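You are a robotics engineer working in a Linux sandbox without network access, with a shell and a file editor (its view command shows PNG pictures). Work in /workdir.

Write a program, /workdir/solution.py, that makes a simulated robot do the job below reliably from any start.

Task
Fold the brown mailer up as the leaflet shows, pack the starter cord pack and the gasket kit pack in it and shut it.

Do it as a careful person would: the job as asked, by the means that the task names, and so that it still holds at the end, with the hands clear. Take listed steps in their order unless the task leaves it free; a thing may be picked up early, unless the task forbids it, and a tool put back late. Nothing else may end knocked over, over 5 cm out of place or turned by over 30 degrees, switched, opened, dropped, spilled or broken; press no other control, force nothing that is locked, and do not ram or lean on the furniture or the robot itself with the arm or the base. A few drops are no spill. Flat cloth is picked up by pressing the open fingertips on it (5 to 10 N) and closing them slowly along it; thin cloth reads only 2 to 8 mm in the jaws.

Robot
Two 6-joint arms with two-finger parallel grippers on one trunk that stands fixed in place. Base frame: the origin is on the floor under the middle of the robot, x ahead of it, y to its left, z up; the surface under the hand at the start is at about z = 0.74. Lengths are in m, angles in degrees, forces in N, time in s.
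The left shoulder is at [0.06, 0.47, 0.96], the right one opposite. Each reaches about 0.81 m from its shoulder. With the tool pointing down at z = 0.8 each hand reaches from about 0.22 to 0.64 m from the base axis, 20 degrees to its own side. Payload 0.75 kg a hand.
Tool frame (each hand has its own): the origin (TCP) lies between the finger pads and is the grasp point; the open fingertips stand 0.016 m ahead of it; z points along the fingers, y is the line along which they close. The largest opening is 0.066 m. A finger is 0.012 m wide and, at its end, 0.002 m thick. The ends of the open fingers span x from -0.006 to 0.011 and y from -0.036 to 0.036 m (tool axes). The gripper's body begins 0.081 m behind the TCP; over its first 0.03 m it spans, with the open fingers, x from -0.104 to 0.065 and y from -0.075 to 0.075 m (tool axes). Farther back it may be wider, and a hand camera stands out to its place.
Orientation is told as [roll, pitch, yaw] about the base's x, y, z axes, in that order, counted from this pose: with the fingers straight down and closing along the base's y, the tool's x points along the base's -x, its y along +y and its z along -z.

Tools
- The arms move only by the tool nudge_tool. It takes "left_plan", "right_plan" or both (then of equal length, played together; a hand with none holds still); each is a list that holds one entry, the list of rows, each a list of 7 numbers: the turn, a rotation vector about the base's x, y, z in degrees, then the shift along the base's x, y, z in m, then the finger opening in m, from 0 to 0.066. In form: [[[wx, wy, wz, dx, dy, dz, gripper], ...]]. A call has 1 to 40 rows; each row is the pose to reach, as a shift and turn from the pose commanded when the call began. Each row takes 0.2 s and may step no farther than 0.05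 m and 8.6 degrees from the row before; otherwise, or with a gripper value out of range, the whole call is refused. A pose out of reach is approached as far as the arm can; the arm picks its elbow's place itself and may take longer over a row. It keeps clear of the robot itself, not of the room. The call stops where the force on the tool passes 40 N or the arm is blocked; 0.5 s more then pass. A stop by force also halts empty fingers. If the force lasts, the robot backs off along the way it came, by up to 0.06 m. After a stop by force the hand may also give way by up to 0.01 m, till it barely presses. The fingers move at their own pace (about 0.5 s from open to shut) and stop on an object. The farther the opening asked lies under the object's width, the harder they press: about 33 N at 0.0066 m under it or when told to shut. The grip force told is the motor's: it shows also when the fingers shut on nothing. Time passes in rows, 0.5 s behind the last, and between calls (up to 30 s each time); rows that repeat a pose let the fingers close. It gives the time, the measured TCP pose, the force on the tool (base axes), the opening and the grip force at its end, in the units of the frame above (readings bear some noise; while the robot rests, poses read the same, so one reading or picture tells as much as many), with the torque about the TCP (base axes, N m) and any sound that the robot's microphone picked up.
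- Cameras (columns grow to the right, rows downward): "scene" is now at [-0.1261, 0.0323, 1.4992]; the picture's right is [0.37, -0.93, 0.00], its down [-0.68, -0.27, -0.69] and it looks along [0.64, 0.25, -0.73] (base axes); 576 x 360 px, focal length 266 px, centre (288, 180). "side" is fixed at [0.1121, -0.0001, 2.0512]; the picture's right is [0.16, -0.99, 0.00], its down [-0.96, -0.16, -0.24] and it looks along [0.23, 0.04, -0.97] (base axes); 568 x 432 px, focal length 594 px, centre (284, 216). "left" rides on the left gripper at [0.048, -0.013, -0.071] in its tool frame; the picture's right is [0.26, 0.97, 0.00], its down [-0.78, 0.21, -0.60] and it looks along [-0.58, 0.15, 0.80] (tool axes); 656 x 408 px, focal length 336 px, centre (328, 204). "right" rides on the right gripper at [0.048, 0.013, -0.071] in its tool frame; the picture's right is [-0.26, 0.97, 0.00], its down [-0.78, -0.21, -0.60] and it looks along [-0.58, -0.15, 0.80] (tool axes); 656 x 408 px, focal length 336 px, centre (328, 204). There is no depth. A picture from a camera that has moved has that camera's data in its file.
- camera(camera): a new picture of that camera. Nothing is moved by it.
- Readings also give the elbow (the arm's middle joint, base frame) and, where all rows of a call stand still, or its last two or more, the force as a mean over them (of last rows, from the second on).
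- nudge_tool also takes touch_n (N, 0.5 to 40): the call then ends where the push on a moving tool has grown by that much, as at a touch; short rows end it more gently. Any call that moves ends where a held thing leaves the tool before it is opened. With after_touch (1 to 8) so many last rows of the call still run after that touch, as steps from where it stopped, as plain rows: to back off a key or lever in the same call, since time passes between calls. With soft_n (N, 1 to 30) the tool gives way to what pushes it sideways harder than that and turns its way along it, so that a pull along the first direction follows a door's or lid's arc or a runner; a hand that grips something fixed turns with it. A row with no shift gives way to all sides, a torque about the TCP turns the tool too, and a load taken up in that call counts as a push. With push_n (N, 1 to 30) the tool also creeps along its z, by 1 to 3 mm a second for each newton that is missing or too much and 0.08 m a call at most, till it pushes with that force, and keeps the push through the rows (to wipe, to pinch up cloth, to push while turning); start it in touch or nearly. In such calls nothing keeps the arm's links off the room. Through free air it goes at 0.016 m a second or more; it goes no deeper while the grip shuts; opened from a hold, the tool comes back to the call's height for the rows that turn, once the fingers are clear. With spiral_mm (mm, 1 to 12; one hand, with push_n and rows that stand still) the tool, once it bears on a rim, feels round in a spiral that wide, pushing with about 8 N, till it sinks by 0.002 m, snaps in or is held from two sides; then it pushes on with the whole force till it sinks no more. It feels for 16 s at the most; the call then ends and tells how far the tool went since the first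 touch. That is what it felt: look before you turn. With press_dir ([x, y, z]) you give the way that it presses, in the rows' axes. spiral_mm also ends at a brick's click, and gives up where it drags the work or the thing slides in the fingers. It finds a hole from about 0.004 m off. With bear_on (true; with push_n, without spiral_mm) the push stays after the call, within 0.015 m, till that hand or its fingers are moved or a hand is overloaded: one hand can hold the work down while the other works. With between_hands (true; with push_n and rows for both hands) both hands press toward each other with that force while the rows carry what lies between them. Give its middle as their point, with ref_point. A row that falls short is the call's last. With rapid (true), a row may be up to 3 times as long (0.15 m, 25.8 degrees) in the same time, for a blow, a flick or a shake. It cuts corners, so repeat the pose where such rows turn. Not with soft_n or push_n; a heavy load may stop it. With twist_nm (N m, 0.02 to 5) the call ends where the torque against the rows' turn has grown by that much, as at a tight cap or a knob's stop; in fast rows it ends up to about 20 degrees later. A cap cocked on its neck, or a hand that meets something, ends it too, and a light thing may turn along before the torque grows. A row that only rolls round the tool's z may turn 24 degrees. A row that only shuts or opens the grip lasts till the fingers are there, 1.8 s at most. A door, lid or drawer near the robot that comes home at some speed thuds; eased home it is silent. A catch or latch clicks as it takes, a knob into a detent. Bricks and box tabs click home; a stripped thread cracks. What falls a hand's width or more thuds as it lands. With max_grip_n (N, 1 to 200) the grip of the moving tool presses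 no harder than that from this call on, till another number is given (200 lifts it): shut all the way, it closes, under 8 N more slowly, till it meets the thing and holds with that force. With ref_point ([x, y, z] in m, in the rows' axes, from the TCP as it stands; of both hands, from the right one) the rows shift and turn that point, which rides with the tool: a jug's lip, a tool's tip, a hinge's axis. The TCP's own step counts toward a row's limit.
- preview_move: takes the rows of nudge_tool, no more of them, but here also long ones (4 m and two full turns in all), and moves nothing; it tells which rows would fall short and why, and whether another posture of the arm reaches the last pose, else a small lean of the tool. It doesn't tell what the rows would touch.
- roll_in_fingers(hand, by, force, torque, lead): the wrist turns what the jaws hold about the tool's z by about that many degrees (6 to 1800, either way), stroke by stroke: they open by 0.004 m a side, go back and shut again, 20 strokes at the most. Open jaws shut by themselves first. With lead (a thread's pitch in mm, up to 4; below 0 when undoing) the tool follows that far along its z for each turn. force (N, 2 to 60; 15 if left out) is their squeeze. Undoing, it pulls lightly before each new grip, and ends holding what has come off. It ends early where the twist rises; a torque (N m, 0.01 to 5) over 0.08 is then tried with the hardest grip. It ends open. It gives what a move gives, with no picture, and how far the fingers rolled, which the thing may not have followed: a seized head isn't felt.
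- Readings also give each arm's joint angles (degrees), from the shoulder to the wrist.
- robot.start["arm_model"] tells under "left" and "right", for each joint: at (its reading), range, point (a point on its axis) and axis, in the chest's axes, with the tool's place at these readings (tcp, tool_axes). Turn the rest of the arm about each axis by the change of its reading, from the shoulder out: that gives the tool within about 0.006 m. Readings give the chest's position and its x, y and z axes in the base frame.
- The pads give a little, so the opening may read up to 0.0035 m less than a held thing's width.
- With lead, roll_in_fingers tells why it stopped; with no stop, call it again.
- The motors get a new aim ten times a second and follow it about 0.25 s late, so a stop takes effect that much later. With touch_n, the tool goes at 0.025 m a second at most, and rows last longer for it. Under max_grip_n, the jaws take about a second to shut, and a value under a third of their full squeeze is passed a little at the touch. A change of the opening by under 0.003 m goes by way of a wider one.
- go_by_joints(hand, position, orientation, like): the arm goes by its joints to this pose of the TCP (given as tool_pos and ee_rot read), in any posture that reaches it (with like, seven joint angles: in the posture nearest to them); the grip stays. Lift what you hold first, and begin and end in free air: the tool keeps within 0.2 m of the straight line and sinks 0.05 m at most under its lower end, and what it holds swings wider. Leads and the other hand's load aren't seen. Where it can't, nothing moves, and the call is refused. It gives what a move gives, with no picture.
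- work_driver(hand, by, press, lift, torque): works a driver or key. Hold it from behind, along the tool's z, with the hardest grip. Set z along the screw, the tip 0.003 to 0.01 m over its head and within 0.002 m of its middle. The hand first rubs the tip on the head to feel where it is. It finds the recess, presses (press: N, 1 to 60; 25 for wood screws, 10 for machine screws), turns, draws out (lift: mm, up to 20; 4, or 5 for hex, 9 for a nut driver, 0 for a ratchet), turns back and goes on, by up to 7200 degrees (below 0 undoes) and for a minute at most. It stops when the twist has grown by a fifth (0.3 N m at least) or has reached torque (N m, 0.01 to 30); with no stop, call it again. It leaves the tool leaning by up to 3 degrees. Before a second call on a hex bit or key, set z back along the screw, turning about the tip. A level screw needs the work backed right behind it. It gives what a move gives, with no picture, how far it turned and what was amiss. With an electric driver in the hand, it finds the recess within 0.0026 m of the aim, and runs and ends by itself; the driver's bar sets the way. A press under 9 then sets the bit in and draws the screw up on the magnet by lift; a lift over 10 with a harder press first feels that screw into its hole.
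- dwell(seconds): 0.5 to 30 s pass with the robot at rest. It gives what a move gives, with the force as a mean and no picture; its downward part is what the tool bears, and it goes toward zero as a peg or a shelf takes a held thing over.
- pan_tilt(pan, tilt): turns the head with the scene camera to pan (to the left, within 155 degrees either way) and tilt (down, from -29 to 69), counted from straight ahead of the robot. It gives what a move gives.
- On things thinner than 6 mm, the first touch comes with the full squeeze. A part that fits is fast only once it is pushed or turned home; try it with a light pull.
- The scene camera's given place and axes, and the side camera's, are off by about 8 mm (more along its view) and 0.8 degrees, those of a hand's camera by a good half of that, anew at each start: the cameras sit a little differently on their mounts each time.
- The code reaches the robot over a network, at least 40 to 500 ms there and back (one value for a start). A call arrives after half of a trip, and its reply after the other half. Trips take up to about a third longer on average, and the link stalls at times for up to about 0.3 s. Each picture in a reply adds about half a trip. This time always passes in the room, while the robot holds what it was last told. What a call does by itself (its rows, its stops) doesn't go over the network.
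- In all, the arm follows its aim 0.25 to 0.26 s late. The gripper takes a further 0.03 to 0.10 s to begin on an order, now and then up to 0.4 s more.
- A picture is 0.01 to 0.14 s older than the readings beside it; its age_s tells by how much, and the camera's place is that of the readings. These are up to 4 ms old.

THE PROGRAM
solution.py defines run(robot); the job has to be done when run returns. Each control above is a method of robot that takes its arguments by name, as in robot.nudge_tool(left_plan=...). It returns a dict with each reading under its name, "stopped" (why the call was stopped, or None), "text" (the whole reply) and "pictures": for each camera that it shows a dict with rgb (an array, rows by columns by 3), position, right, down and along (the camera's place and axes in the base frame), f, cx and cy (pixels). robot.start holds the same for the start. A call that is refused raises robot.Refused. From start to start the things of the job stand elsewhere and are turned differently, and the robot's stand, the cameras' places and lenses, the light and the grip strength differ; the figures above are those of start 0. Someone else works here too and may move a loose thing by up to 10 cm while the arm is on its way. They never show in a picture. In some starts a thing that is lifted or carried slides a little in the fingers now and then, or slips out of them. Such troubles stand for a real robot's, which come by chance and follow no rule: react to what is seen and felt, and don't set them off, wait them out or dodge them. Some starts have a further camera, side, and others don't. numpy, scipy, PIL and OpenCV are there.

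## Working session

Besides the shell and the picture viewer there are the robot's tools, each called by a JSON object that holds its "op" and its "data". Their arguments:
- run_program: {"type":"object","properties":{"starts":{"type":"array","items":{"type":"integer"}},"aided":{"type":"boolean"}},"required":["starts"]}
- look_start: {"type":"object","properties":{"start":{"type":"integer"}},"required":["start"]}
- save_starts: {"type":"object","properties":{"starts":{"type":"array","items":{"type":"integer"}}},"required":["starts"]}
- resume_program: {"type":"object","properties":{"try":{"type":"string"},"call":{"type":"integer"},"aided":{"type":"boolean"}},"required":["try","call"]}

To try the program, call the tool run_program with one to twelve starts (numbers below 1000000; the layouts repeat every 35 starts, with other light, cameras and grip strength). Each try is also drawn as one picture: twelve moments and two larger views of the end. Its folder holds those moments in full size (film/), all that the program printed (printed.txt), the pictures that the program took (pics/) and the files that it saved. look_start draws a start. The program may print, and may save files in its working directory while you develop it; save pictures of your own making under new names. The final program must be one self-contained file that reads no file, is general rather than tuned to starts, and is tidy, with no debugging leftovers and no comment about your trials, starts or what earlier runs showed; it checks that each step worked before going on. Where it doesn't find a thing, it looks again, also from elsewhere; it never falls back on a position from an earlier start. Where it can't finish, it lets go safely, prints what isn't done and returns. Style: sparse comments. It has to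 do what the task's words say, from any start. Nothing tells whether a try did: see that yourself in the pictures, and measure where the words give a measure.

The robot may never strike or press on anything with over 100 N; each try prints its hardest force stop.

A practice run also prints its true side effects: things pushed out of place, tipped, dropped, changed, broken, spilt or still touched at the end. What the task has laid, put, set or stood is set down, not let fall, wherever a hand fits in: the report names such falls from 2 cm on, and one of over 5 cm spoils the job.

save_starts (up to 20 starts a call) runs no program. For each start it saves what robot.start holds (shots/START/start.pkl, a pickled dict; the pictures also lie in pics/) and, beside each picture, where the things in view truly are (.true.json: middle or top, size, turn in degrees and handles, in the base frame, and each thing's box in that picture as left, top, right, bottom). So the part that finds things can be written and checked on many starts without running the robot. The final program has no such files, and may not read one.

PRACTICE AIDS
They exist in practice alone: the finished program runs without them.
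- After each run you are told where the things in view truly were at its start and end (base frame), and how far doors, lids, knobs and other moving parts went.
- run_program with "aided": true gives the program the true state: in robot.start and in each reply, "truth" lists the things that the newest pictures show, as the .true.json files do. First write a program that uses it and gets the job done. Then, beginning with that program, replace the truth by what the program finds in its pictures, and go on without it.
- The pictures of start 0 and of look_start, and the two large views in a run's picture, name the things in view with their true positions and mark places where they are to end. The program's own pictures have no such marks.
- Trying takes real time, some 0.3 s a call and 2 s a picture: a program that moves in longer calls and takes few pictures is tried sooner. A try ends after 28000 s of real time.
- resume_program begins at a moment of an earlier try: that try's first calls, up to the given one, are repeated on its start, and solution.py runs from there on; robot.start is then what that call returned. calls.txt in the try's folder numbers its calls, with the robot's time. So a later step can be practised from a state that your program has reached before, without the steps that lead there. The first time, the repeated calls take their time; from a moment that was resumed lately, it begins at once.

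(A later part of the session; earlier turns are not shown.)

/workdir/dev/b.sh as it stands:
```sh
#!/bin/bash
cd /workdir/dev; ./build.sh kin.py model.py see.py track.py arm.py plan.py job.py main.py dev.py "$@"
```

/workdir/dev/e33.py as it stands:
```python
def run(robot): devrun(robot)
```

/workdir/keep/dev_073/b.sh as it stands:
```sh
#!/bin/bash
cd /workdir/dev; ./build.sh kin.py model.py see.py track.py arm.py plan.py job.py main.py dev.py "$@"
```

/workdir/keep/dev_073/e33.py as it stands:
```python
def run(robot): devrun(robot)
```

```bash
cd /workdir/dev; sed -n 308,398p job.py; cat track.py main.py
```

```text
        if arm.gap < 0.001:
            raise Failed("the fingers missed the ear")
        self.rest(-s)
        self.go(s, [handle(at(t), t) for t in [first, *np.arange(152, first, -8)[::-1]]], step=0.01, turn=6)
        self.st(s, wall)
        self.rig.wait(10)
        self.go(s, [handle(at(180), t) for t in np.linspace(152, 108, 6)[1:]], step=0.01, turn=6)
        self.st(s, "return")
        H = handle(at(180), 108)
        self.go(s, H, 0.04, hold=2)
        self.go(s, back_off(H, 0.06))
        self.st(s, "off")
        self.B = at(180)
        self.angles.update({wall: 86, ear: 0, ear_of(e, -s): -9})

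    def slide(self, s, goal):
        """Slides the mailer to the goal by its front wall."""
        grip = fold(self.angles)["front"] @ pose(np.array([-108, 35 * s, 0]) / 1000, tool([1, 0, 0], [0, 0, s]))
        self.rest(-s)
        self.fly(s, back_off(self.B @ grip, 0.05), 0.04)
        self.confirm()
        self.go(s, self.B @ grip, step=0.015)
        self.go(s, self.B @ grip, 0, hold=3)
        self.st(s, "gripped")
        self.B = flat(*goal)
        self.go(s, self.B @ grip, step=0.012, turn=5)
        self.go(s, self.B @ grip, 0.03, hold=2)
        self.go(s, back_off(self.B @ grip, 0.05))
        self.st(s, "slid")

    def hold_inside(self, s):
        if s not in self.holding:
            self.rest(-s)
            self.hold(s, self.point(-15, 25 * s, 3), leaning(self.way(0, -s), 24, self.way(1, 0)))
            self.observe()

    def ear(self, e, s):
        """Sweeps an ear in, far past square so that it stays."""
        name = ear_of(e, s)
        headings = [22, 20, 18, 20, 24] if e > 0 else [-3, 0, -3, -14, -24]

        def T(t):
            a, tilt = (np.interp(t, [-20, 45, 100, 140, 172], v) for v in (headings, [45, 47, 50, 50, 49]))
            return tip_at(self.on(name, 70 * e, 134 * s, -5, **{name: t}), leaning(self.way(sin(a), -s * cos(a)), tilt, self.way(1, 0)))

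        self.hold_inside(-s)
        first = self.angles[name] - 22
        self.fly(s, shift(T(first), 0.06 * self.way(0, s) + 0.05 * UP), 0)
        self.go(s, [shift(T(first), 0.025 * self.way(0, s)), T(first)], step=0.015)
        self.go(s, [T(t) for t in np.linspace(first, 155, 19)[1:]], step=0.008)
        self.st(s, name)
        self.rig.wait(6)
        self.go(s, [T(t) for t in np.linspace(155, 65, 8)[1:]], step=0.012)
        self.go(s, shift(T(65), 0.05 * self.way(0, s) + 0.04 * UP))
        self.st(s, "off")
        self.angles.update({name: 89, WALL[e]: min(self.angles[WALL[e]], 79)})

    def straighten(self, e, s):
        """Pulls a wall upright by its ear."""
        wall, ear = WALL[e], ear_of(e, s)
        R = rot(self.way(0, -1), 20 + 8 * e) @ leaning(self.way(0, -s), 10, self.way(1, 0))

        def T(t):
            p = self.on(ear, 98 * e, 120 * s, **{wall: t, ear: 90})
            return tip_at(p, self.eased(s, p, rot(self.way(0, -e), t - 85) @ R))

        self.hold_inside(-s)
        first = self.angles[wall]
        self.fly(s, back_off(T(first), 0.05), 0.03)
        self.go(s, T(first), step=0.015)
        self.go(s, T(first), 0, hold=3)
        self.st(s, "gripped")
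        self.go(s, [T(t) for t in np.linspace(first, 96, 6)[1:]], hold=2)
        self.st(s, "pulled")
        self.go(s, T(96), 0.03, hold=2)
        self.go(s, back_off(T(96), 0.05))
        self.st(s, "off")
        self.angles[wall] = 86

    def on_flap(self, s, angles, depth, tilt=24, gap=0.0, force=0, off=0):
        """The pose and opening with which the leading finger bears on a side flap, its tip that far from the free edge."""
        d, lean = self.way(0, -s), max(sum(angles), 89)
        along, across = sin(lean) * UP - cos(lean) * d, sin(lean) * d + cos(lean) * UP
        p = self.on(FLAP[s][2], -12, 223.4 * s, -3.5, **dict(zip(FLAP[s], angles))) - depth * along - off * across
        p[2] = max(p[2], TABLE + 0.004)
        R = self.eased(s, p, rot(self.way(0, -1), np.interp(sum(angles), [150, 220], [0, 16])) @ leaning(d, tilt, self.way(1, 0)))
        if gap is None:
            gap = min(OPEN, ((p - self.point(0, 94.7 * s, 0)) @ d - 0.001) / cos(tilt))
        return self.arms[s].pressing(tip_at(p, R, gap, np.sign(R[:, 1] @ d)), force * across), gap

    def flap(self, s):


HINGES = [k for k in PANELS if k != "base"]
DOUBT, INNER, NOISE, BIAS = 0.7, 0.4, 1.5, 0.45
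SLACK = {True: [0.002] * 3 + [0.0006] * 3, False: [0.0008] * 3 + [0.0006] * 3}
LYING = (1e-4, 1e-4, 0.3, 0.02, 0.02, 1e-5)
HELD = (0.01, 0.15, 0.02, 0.01, 0.0005, 0.01)
SWINGS = {"front": (0, 100, 4), "back": (0, 100, 1.3), "lid": (-12, 94, 1.7), "tuck": (0, 110, 5), "fear": (-25, 110, 5), "bear": (-25, 110, 5), "wing": (0, 95, 5)}
ROLLS = [(o, t, r - t) for o in range(0, 91, 9) for r in range(0, min(40 + 2 * o, 181), 12) for t in [np.interp(r, [0, 20, 60, 130, 180], [0, 3, 36, 68, 80])]]


def lineage(k):
    return [k] + lineage(PANELS[k][0]) if k else []


MOVED_BY = np.array([[h in lineage(k) for h in HINGES] for k in PANELS])


def measure(view, frames, tolerance, every=1):
    """The mailer's visible edge points, and how far off (pixels) and how clearly the picture shows each."""
    X, N, owners, inner = view.outline(frames, every=every)
    if len(X) < 5:
        return None
    reach = view.reach(tolerance, np.median(X, 0))
    off, height, gain = view.edges(view.sharp["card"], X, N, reach)
    clarity = np.clip(height / 0.125 - 0.6, 0, 1) * ~inner
    rise, height, _ = view.edges(-view.grey ** 2, X, N, reach)
    off = np.where((height > 2500) & (np.abs(rise - off) < 2), (off + rise) / 2, off)
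    step, height, _ = view.edges(view.shade, X, N, reach, ~inner)
    shaded = np.clip(height / 0.1 - np.where(inner, 0.6, 1), 0, 1) * (clarity < 0.5)
    return X, N, owners, inner, np.where(shaded > clarity, step, off), np.maximum(clarity, shaded), gain, reach


class Fit:
    """A guess at the mailer's place and crease angles, held against some views."""

    def __init__(self, views, B, angles):
        self.views, self.B, self.angles = views, B, angles

    def rated(self, tolerance=0.002, every=1):
        found, due = np.zeros((2, len(PANELS)))
        for view in self.views:
            if seen := measure(view, placed(self.B, self.angles), tolerance, every):
                _, _, owners, _, off, clarity, gain, reach = seen
                w = np.minimum(gain * 0.0015, 1)
                found += np.bincount(owners, w * clarity * np.exp(-(off / reach) ** 2), len(PANELS))
                due += np.bincount(owners, w, len(PANELS))
        self.share, self.merit = found.sum() / (due.sum() + 10), (found - BIAS * due).sum()
        misfits = [k.replace("inner", "outer") for k, f, d in zip(PANELS, found, due) if f < 0.5 * d - 3]
        self.suspects = [k for k in dict.fromkeys(misfits) if k.rstrip("LR") in (*SWINGS, "outer")]
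        return self

    def refined(self, doubt, tolerances=(0.008, 0.008, 0.005, 0.003, 0.002), without=()):
        """Lays the edges on those in the pictures; doubt gives the degrees by which creases may be off."""
        views, n = [copy.copy(v) for v in self.views], 3 + len(HINGES)
        x = start = np.r_[place(self.B), [self.angles[k] for k in HINGES], np.zeros(6 * len(views))]
        spread = np.r_[0.01, 0.01, 4, [doubt.get(k, DOUBT) for k in HINGES], np.concatenate([SLACK[v.camera in SIGN] for v in views])]
        for tolerance in tolerances:
            frames, rows = placed(flat(*x[:3]), dict(zip(HINGES, x[3:]))), [np.zeros((0, len(x) + 2))]
            axes = np.array([UP] + [frames[k][:3, :3] @ PANELS[k][2] for k in HINGES])
            pivots = np.array([frames["base"][:3, 3]] + [apply(frames[k], PANELS[k][1]) for k in HINGES])
            trusted = ~MOVED_BY[:, [k in without for k in HINGES]].any(1)
            for i, view in enumerate(views):
                view.pose = view.home @ inv(twist(x[n + 6 * i:][:6]))
                if seen := measure(view, frames, tolerance):
                    X, N, owners, inner, off, clarity, gain, reach = seen
                    g, W = N * gain[:, None], inv(view.pose)
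                    J = np.zeros((len(X), len(x)))
                    J[:, :2] = g[:, :2]
                    J[:, 2:n] = np.radians(np.einsum("phc,pc->ph", np.cross(axes, X[:, None] - pivots), g))
                    J[:, 3:n] *= MOVED_BY[owners]
                    J[:, n + 6 * i:][:, :6] = np.hstack([np.cross(apply(W, X), g @ W[:3, :3].T), g @ W[:3, :3].T])
                    w = np.sqrt(clarity * trusted[owners] * np.minimum(gain * 0.0015, 1) * np.where(inner, INNER, 1)) * NOISE / reach
                    rows.append(w[:, None] * np.column_stack([J, off, np.full(len(X), 0.3 * reach)]))
            A = np.vstack(rows)
            x = x + solve(A[:, :-2], A[:, -2], A[:, -1] + 1e-9, spread ** -2.0, start - x)
        return Fit(views, flat(*x[:3]), dict(zip(HINGES, x[3:]))).rated()

    def found_anew(self, creases, far):
        """Searches the table for the mailer, by the panels that these creases don't move."""
        frames = {k: F for k, F in placed(self.B, self.angles).items() if not set(lineage(k)) & set(creases)}
        fit = self
        for far, turn, step in ((far, 48, 0.012), (0.018, 6, 0.006)):
            frames = {k: F for k, F in placed(fit.B, self.angles).items() if k in frames}
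            fit = Fit(self.views, seek(self.views, "card", frames, fit.B[:3, 3], far, turn, step)[0] @ fit.B, self.angles)
        return fit.refined({}, (0.014, 0.014, 0.008, 0.005, 0.003), creases)

    def swung(self, crease):
        """Tries the crease (a side flap's three together) through its whole swing."""
        kind, side = crease.rstrip("LR"), crease[-1]
        if kind == "outer":
            guesses, tolerance = [{k + side: a for k, a in zip(("outer", "top", "inner"), roll)} for roll in ROLLS], 0.005
        else:
            guesses, tolerance = [{crease: a} for a in np.arange(*SWINGS[kind])], 0.003
        fit = best(*(Fit(self.views, self.B, {**self.angles, **g}).rated(tolerance, 2) for g in guesses))
        return fit.refined(dict.fromkeys(guesses[0], 4), (tolerance, tolerance, 0.002))


def best(*fits):
    return max(fits, key=lambda fit: fit.merit)


def follow(views, B, angles, creases=(), thorough=False):
    """The best fit to the views, from this expectation; the given creases, and if thorough all that misfit, may stand anywhere."""
    loose = [k for k in HINGES if k in creases or k[:3] in ("top", "inn") and "outer" + k[-1] in creases]
    doubt, guess = dict.fromkeys(loose, 4), Fit(views, B, angles)

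    def polished(fit):
        for k in [*creases, *(fit.suspects if thorough else ())]:
            other = fit.swung(k)
            fit = other if other.merit > fit.merit + (3 if k in creases else 6) else fit
        return best(fit, fit.refined(doubt, (0.004, 0.002)))

    near = polished(best(guess.refined(doubt), guess.refined({}, without=loose)))
    if near.share > 0.76:
        return near
    far = polished(guess.found_anew(loose, 0.25 if thorough else 0.14))
    return far if far.share > 0.64 and far.merit > near.merit + 10 else near


def fit_pack(views, s, P, others, spread):
    """Lays a pack's outline on its colour; gives its pose, the share of the outline that shows, and that outline's length in points."""
    start = P
    for tolerance in (0.008, 0.008, 0.004, 0.002, 0.002):
        rows, W, due = [np.zeros((0, 9))], inv(P), 1e-6
        for view in views:
            X, N, owners, _ = view.outline({s: P, **others})
            X, N = X[owners == 0], N[owners == 0]
            reach = view.reach(tolerance, P[:3, 3])
            off, height, gain = view.edges(view.sharp[s], X, N, reach)
            g, w = N @ W[:3, :3].T * gain[:, None], np.minimum(gain * 0.001, 1)
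            clarity = w * np.clip(height / 0.12 - 0.6, 0, 1)
            J = np.column_stack([np.cross(apply(W, X), g), g, off, np.full(len(X), 0.3 * reach)]) * NOISE / reach
            rows.append(np.column_stack([J * np.sqrt(clarity)[:, None], clarity * np.exp(-(off / reach) ** 2)]))
            due += w.sum()
        A = np.vstack(rows)
        P = P @ twist(solve(A[:, :6], A[:, 6], A[:, 7] + 1e-9, np.array(spread) ** -2.0, untwist(W @ start)))
    return P, A[:, 8].sum() / due, due


def find_pack(views, s, guess, others, far):
    """The pose of a pack that lies flat within this distance of the guess, or None."""

    def fit(P):
        inside = SLABS["base"].outside(apply(inv(others["base"]), P[:3, 3])) < 0
        return fit_pack(views, s, flat(*place(P), TABLE + PACKS[s][2] / 2 + THICK * inside), others, LYING)

    P, share, due = fit(guess)
    if share < 0.7 or due < 15:
        for far, turn, step in ((far, 90, 0.012), (0.015, 20, 0.004)):
            guess = seek(views, s, {s: guess}, guess[:3, 3], far, turn, step)[0] @ guess
        P, share, due = max((P, share, due), fit(guess), key=lambda found: (found[1] - BIAS) * found[2])
    return P if (share - 0.55) * due > 4 else None


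class Packer(Job):
    """The job's steps, each tried till the pictures show it done."""

    slant = 1

    def until(self, done, action, *creases, ready=None, tries=4, needed=True):
        """Repeats an action, looking at the given creases after each try, till it has had its effect."""
        for _ in range(tries):
            if done():
                return
            if ready:
                ready()
            try:
                action()
                mishap = False
            except Failed as trouble:
                print("Trying again:", trouble)
                self.withdraw()
                mishap = True
            self.review(*creases, thorough=mishap)
            for s in self.packs if self.angles["lid"] < 20 else ():
                self.spot(s)
        if needed and not done():
            raise Failed("several tries had no effect")

    def withdraw(self):
        """Sets down what is carried, and takes the working hands off the mailer."""
        if self.carried and self.arms[self.carried].gap > 0.04:
            with suppress(Failed):
                self.put_back(self.carried)
        self.carried = None
        for s, arm in self.arms.items():
            if s not in self.holding and np.abs(arm.q - REST).max() > 4:
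                with suppress(Failed):
                    self.rig.move(**{arm.name: arm.aim}, grip={arm.name: min(OPEN, arm.gap + 0.025)}, hold=2, max_grip_n=200)
                    self.rig.move(**{arm.name: back_off(arm.aim, 0.05)})

    def find_packs(self):
        for s in NAME:
            self.search(s)

    def clear_table(self):
        reach = max(apply(F, SLABS[k].corners)[:, 1].max() for k, F in placed(self.B, self.angles).items())
        x, y, _ = place(self.packs[1])
        self.until(lambda: self.packs[1][1, 3] > 0.37, lambda: self.park(1, np.clip(x, 0.33, 0.48), max(0.4, reach + 0.075)))
        y = min(-0.295, self.packs[-1][1, 3])
        self.until(lambda: self.packs[-1][1, 3] < (-0.285 if self.packs[-1][0, 3] > 0.51 else -0.36), lambda: self.park(-1, 0.525, y))

    def raise_wall(self, e):
        if e < 0:
            self.slant = 1 if place(self.B)[2] > 0 else -1
        m = self.slant
        aslant = np.array([0.338, 0.02 * m, 35 * m])

        def ready():
            self.clear_table()
            if e < 0:
                self.until(lambda: self.near(aslant, 0.015, 6) or self.angles["front"] > 15, lambda: self.drag(aslant))
            else:
                self.until(lambda: self.near(aslant, 0.03, 9) or self.angles["back"] > 15, lambda: self.slide(-m, aslant))

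        def action():
            # the front wall's far ear has to rise clear of the robot's plate, with the lid short of the leaflet
            places = ([0.352, 0.008 * m, 42 * m], aslant) if e < 0 else (place(self.B), [0.4, -0.01 * m, 9 * m])
            self.wall(e, e * m, *np.array(places))

        self.until(lambda: self.angles[WALL[e]] > 75, action, WALL[e], ear_of(e, e * m), ready=ready, tries=7)

    def centre(self):
        def action():
            y = self.B[1, 3]
            self.slide(-self.slant if abs(y) < 0.03 else int(np.sign(y)), HOME)

        self.until(lambda: self.near(HOME, 0.018, 5), action)

    def make_room(self):
        self.clear_table()
        self.centre()

    def ears(self):
        for s in (-1, 1):
            for e in (1, -1):
                self.until(lambda: self.angles[ear_of(e, s)] > 78, lambda: self.ear(e, s), ear_of(e, s), WALL[e], ready=self.make_room)

    def square(self):
        for e in (-1, 1):
            self.until(lambda: self.angles[WALL[e]] > 84, lambda: self.straighten(e, 1), WALL[e], ready=self.make_room, tries=2, needed=False)

    def roll(self, s):
        def rolled():
            return self.flap(s)[0] > 82 and self.flap(s).sum() > 250

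        clicks = self.rig.clicks + 2
        self.until(lambda: rolled() and self.rig.clicks >= clicks, lambda: self.side(s, clicks), FLAP[s][0], ready=self.make_room, tries=6, needed=False)
        if not rolled():
            raise Failed("the side doesn't stay in")
        if self.rig.clicks < clicks:
            print(f"The {NAME[s]} side stays in, but its tabs weren't heard to click.")

    def packed(self, s):
        """Whether the pack lies in its half of the mailer, clear of where the wings and the tuck flap go."""
        x, y, _ = apply(inv(self.B) @ self.packs[s], SLABS[s].corners).T
        return -0.049 < x.min() and x.max() < 0.062 and -0.006 < (s * y).min() and (s * y).max() < 0.078

    def put_in(self, s):
        def ready():
            self.centre()
            self.search(s)

        self.until(lambda: s in self.laid and self.packed(s) and self.spot(s), lambda: self.pack(s), ready=ready, tries=5, needed=False)
        if not (self.spot(s) and self.packed(s)):
            raise Failed("the pack didn't get into its place")

    def crease(self):
        self.until(lambda: self.angles["tuck"] > 45, self.crease_tuck, "tuck", ready=self.centre)

    def close(self):
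        def closed():
            return self.angles["lid"] > 87 and min(self.angles["wingL"], self.angles["wingR"]) > 50

        self.until(closed, self.shut, "lid", "wingL", "wingR", ready=lambda: self.angles["lid"] > 20 or self.centre(), tries=5)

    def steps(self):
        return [("find the mailer", self.survey), ("find the packs", self.find_packs),
                ("raise the front wall", lambda: self.raise_wall(-1)), ("raise the back wall", lambda: self.raise_wall(1)),
                ("fold the ears in", self.ears), ("square the walls", self.square),
                ("roll the left side", lambda: self.roll(1)), ("roll the right side", lambda: self.roll(-1)),
                ("pack the starter cord", lambda: self.put_in(1)), ("pack the gasket kit", lambda: self.put_in(-1)),
                ("crease the tuck flap", self.crease), ("shut the lid", self.close)]


def run(robot):
    packer = Packer(Rig(robot))
    steps = packer.steps()
    try:
        while steps:
            steps[0][1]()
            steps.pop(0)
        print("The mailer is folded, packed and shut.")
    except (Failed, robot.Refused) as trouble:
        print(f"Stopped: {trouble}. Not done: {', '.join(name for name, _ in steps)}.")
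        with suppress(Failed, robot.Refused):
            packer.withdraw()
        for s in (1, -1) * 2:
            with suppress(Failed, robot.Refused):
                packer.rest(s)
```

```bash
cd /workdir/dev; cat dev.py; cat sum.sh; cat final.py
```

```text
import sys, builtins, pickle, glob, traceback
_out = open('out.txt', 'w')
def print(*a, **k):
    builtins.print(*a, **k, file=_out, flush=True)
np.set_printoptions(suppress=True,linewidth=200)
SHORT = {'front wall':'front','back wall':'back','lid':'lid','tuck flap':'tuck'}
for _s,_S in (('left','L'),('right','R')):
    SHORT.update({_s+' front ear':'fear'+_S,_s+' back ear':'bear'+_S,_s+' outer wall':'outer'+_S,_s+' wall top':'top'+_S,_s+' inner wall':'inner'+_S,_s+' lid wing':'wing'+_S})
class Proxy:
    def __init__(p,robot):
        p.robot,p.start,p.Refused,p.log,p.job=robot,robot.start,robot.Refused,[],None
        p.T=dict(A={},B=None,packs={},C=np.eye(4),step=0,tilt=0,fresh={}); p.tag=None; p.take(robot.start)
    def take(p,r):
        for t in r.get('truth') or []:
            n=t['name']
            if 'now' in t: k=SHORT.get(n[13:],n); p.T['A'][k]=t['now']; p.T['fresh'][k]=len(p.log)
            if n=='brown mailer': p.T['B']=flat(*t['centre'][:2],t['yaw']+90); p.T['tilt']=t['tilt']
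            for s,m in ((1,'starter cord pack'),(-1,'gasket kit pack')):
                if n==m: p.T['packs'][s]=flat(*t['centre'][:2],t['yaw'],t['centre'][2]); p.T['fresh'][s]=t['tilt']
    def snap(p):
        j=p.job
        if j and p.log: p.log[-1]['state']=pickle.dumps(({k:v for k,v in j.__dict__.items() if k not in('rig','arms','views')},{h:a.__dict__ for h,a in j.rig.arms.items()},{k:v for k,v in j.rig.__dict__.items() if k not in('robot','arms','r','look')},p.T))
    def __getattr__(p,name):
        def call(**kw):
            p.snap()
            try: r=getattr(p.robot,name)(**kw)
            except p.Refused as e: print(f'#{len(p.log)} REFUSED',name,str(e)[:100]); raise
            p.log.append(dict({**(p.job.rig.r if name=='camera' else {}),**r},cam=kw.get('camera'),tag=p.tag)); p.take(r)
            if name!='camera': p.log[-1].pop('pictures',0)
            else: c=kw['camera']; p.log[-1]['pictures']={c:{**r['pictures'][c],'rgb':cv2.imencode('.png',np.asarray(r['pictures'][c]['rgb'],np.uint8))[1]}}
            if r.get('stopped') or 'out of reach' in r['text']: print(f'#{len(p.log)} STOP',(r['stopped'] or 'out of reach')[:110])
            if 'click' in r['text'].partition('heard:')[2] and name!='nudge_tool': print(f'#{len(p.log)} click',name)
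            if 'thud' in r['text'].partition('heard:')[2]: print(f'#{len(p.log)} THUD')
            return r
        return call
    def save(p):
        p.snap(); P=[(i,e['pictures'][e['cam']]) for i,e in enumerate(p.log) if e.get('cam') and 'pictures' in e]
        for k in range(0,len(P),60): pickle.dump(dict(P[k:k+60]),open(f'pics{k//60}.pkl','wb'))
        pickle.dump([{k:v for k,v in e.items() if k!='pictures'} for e in p.log],open('lite.pkl','wb'))
def fest(a):
    J=jacobian(a.name,a.q)[:3]; return np.linalg.solve(J@np.diag(1/SPRING)@J.T,a.aim[:3,3]-a.at[:3,3])
_f=lambda v,n=0:'('+','.join(f'%.{n}f'%x for x in v)+')'
def _st(j,s,tag='',f=0):
    p=j.rig.robot; T=p.T; a=j.arms[s]; r=j.rig.r
    tip=apply(inv(j.B),j.tip(s,f))*1000+[0,0,1.5]; last=p.__dict__.setdefault('last',{})
    ch=' '.join(f'{k}={v:.0f}' for k,v in sorted(T['A'].items()) if abs(v-last.get(k,0))>1.5); last.update({k:v for k,v in T['A'].items() if abs(v-last.get(k,0))>1.5})
    box='' if T['B'] is None else 'box'+_f(place(inv(j.B)@T['C']@T['B'])*[1e3,1e3,1])+(f" t{T['tilt']}" if T['tilt'] else '')
    print(f'#{len(p.log)}',tag,a.name[0],'tip',_f(tip),'push',_f(j.B[:3,:3].T@fest(a)),'F%.0f'%np.linalg.norm(r[a.name+'_ft_force']),'g%.0f'%(a.gap*1000),box,ch,'click'*r['text'].partition('heard:')[2].count('click'))
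Bench.st=_st
_follow,_observe,_spot=follow,Bench.observe,Bench.spot
def follow(*a,**k):
    globals()['_fit']=f=_follow(*a,**k); return f
def _obs(j,*doubt,**k):
    p=j.rig.robot; T=p.T; fr=sys._getframe(1); tag=p.tag=fr.f_code.co_name+':'+fr.f_back.f_code.co_name; T['doubt']=doubt; T['thorough']=k.get('thorough'); old=dict(j.angles); look=j.rig.look; n0=len(p.log)
    def looked(*c):
        V=look(*c); del j.rig.look; p.snap(); p.log[-1]['before']=p.log[-1]['state']; p.log[-1]['ncam']=len(c); p.tag=None; return V
    j.rig.look=looked; globals()['_fit']=None
    try: _observe(j,*doubt,**k)
    finally:
        f=_fit or Fit([],j.B,j.angles).rated(); err=''; j.rig.__dict__.pop('look',0)
        if T['B'] is not None:
            e=place(inv(T['C']@T['B'])@f.B)*[1e3,1e3,1]
            if np.hypot(*e[:2])>2.5 or abs(e[2])>1.3: err=' ERR'+_f(e,1)
            err+=''.join(f' ERR:{h}={v:.0f}' for h,v in T['A'].items() if h in f.angles and T['fresh'][h]>n0 and abs(v-f.angles[h])>(8 if h[:3] in('top','inn','fea','bea') else 4))
        print(f'#{len(p.log)} OBS',tag,_f(place(f.B)*[1e3,1e3,1]),f'{f.share:.2f}',' '.join(f'{h}={v:.0f}' for h,v in f.angles.items() if abs(v-old[h])>2.5 or h in doubt or h[:3] in('top','inn') and 'outer'+h[-1] in doubt),*f.suspects,err)
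def _sp(j,s,**k):
    old=j.packs.get(s); ok=_spot(j,s,**k); T=j.rig.robot.T; P=j.packs.get(s)
    err=ok and s in T['packs'] and np.linalg.norm((T['C']@T['packs'][s]-P)[:2,3])>.009
    if err or not ok and sys._getframe(1).f_code.co_name!='until' or ok and(old is None or apart(old,P)[0]>.01): print('   pack',s,ok and _f(place(P)*[1e3,1e3,1]),'ERR'+_f(place(T['C']@T['packs'][s])*[1e3,1e3,1]) if err else '')
    return ok
Bench.observe,Bench.spot=_obs,_sp
def devrun(robot,first=None,last=99,extra=None):
    p=Proxy(robot); j=p.job=Packer(Rig(p))
    if robot.start['time']>0:
        n,k=open('/workdir/dev/resume.txt').read().split()[:2]
        p.log=pickle.load(open(f'/workdir/runs/{n}/lite.pkl','rb'))[:int(k)]
        J,A,R,p.T=pickle.loads(p.log[-1]['state']); j.__dict__.update(J); j.rig.__dict__.update(R); p.take(robot.start)
        for h in HANDS: j.rig.arms[h].__dict__.update(A[h],q=j.rig.arms[h].q)
        print('resumed',n,k,robot.start['time'],p.log[-1]['time'])
        for h,a in j.rig.arms.items(): j.rig.command(h,a.cmd)
    try:
        if extra: extra(j)
        for i,(name,step) in enumerate(j.steps()):
            if (p.T['step'] if first is None else first)<=i<=last:
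                p.T['step']=i; print(f'== #{len(p.log)} {i} {name} t={j.rig.r["time"]:.0f}'); step()
                if i==0 and p.T['B'] is not None: p.T['C']=j.B@inv(p.T['B'])
        else: print('DONE',j.rig.r['time'])
    except Exception:
        print('FAILED',' < '.join(f'{f.name}:{f.lineno}' for f in traceback.extract_tb(sys.exc_info()[2])[::-1][:6]),repr(sys.exc_info()[1]))
    finally: p.save()
#!/bin/bash
for d in /workdir/runs/$1_*; do echo "--- $(basename $d)"; grep -E "STOP|Trying|FAILED|DONE|Not done" $d/out.txt | cut -c1-150; grep == $d/out.txt | tail -1; tail -${2:-2} $d/out.txt | cut -c1-200; done
import re,sys
parts=[open(f'/workdir/dev/{n}.py').read() for n in 'kin model see track arm plan job main'.split()]
out=[]
for p in parts:
    L=[l for l in p.splitlines() if not re.match(r'(import|from) ',l) and not re.match(r'\s*self\.st\(',l)]
    out.append('\n'.join(L).strip('\n'))
head='''"""Folds the mailer as its leaflet shows, packs the starter cord and the gasket kit in it and shuts it."""
import copy
from contextlib import suppress
from functools import partial

import cv2
import numpy as np
from scipy.ndimage import map_coordinates
from scipy.optimize import least_squares
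from scipy.sparse.csgraph import dijkstra
from scipy.spatial.transform import Rotation as Rot

'''
open(sys.argv[1] if sys.argv[1:] else '/workdir/solution.py','w').write(head+'\n\n\n'.join(out)+'\n')
```

```bash
cd /workdir/dev; ./b.sh e33.py; OMP_NUM_THREADS=1 timeout 500 python3 mock.py 2>&1 | tail -5
```

```text
mock 610 calls 948 s sim, 99 s real
```

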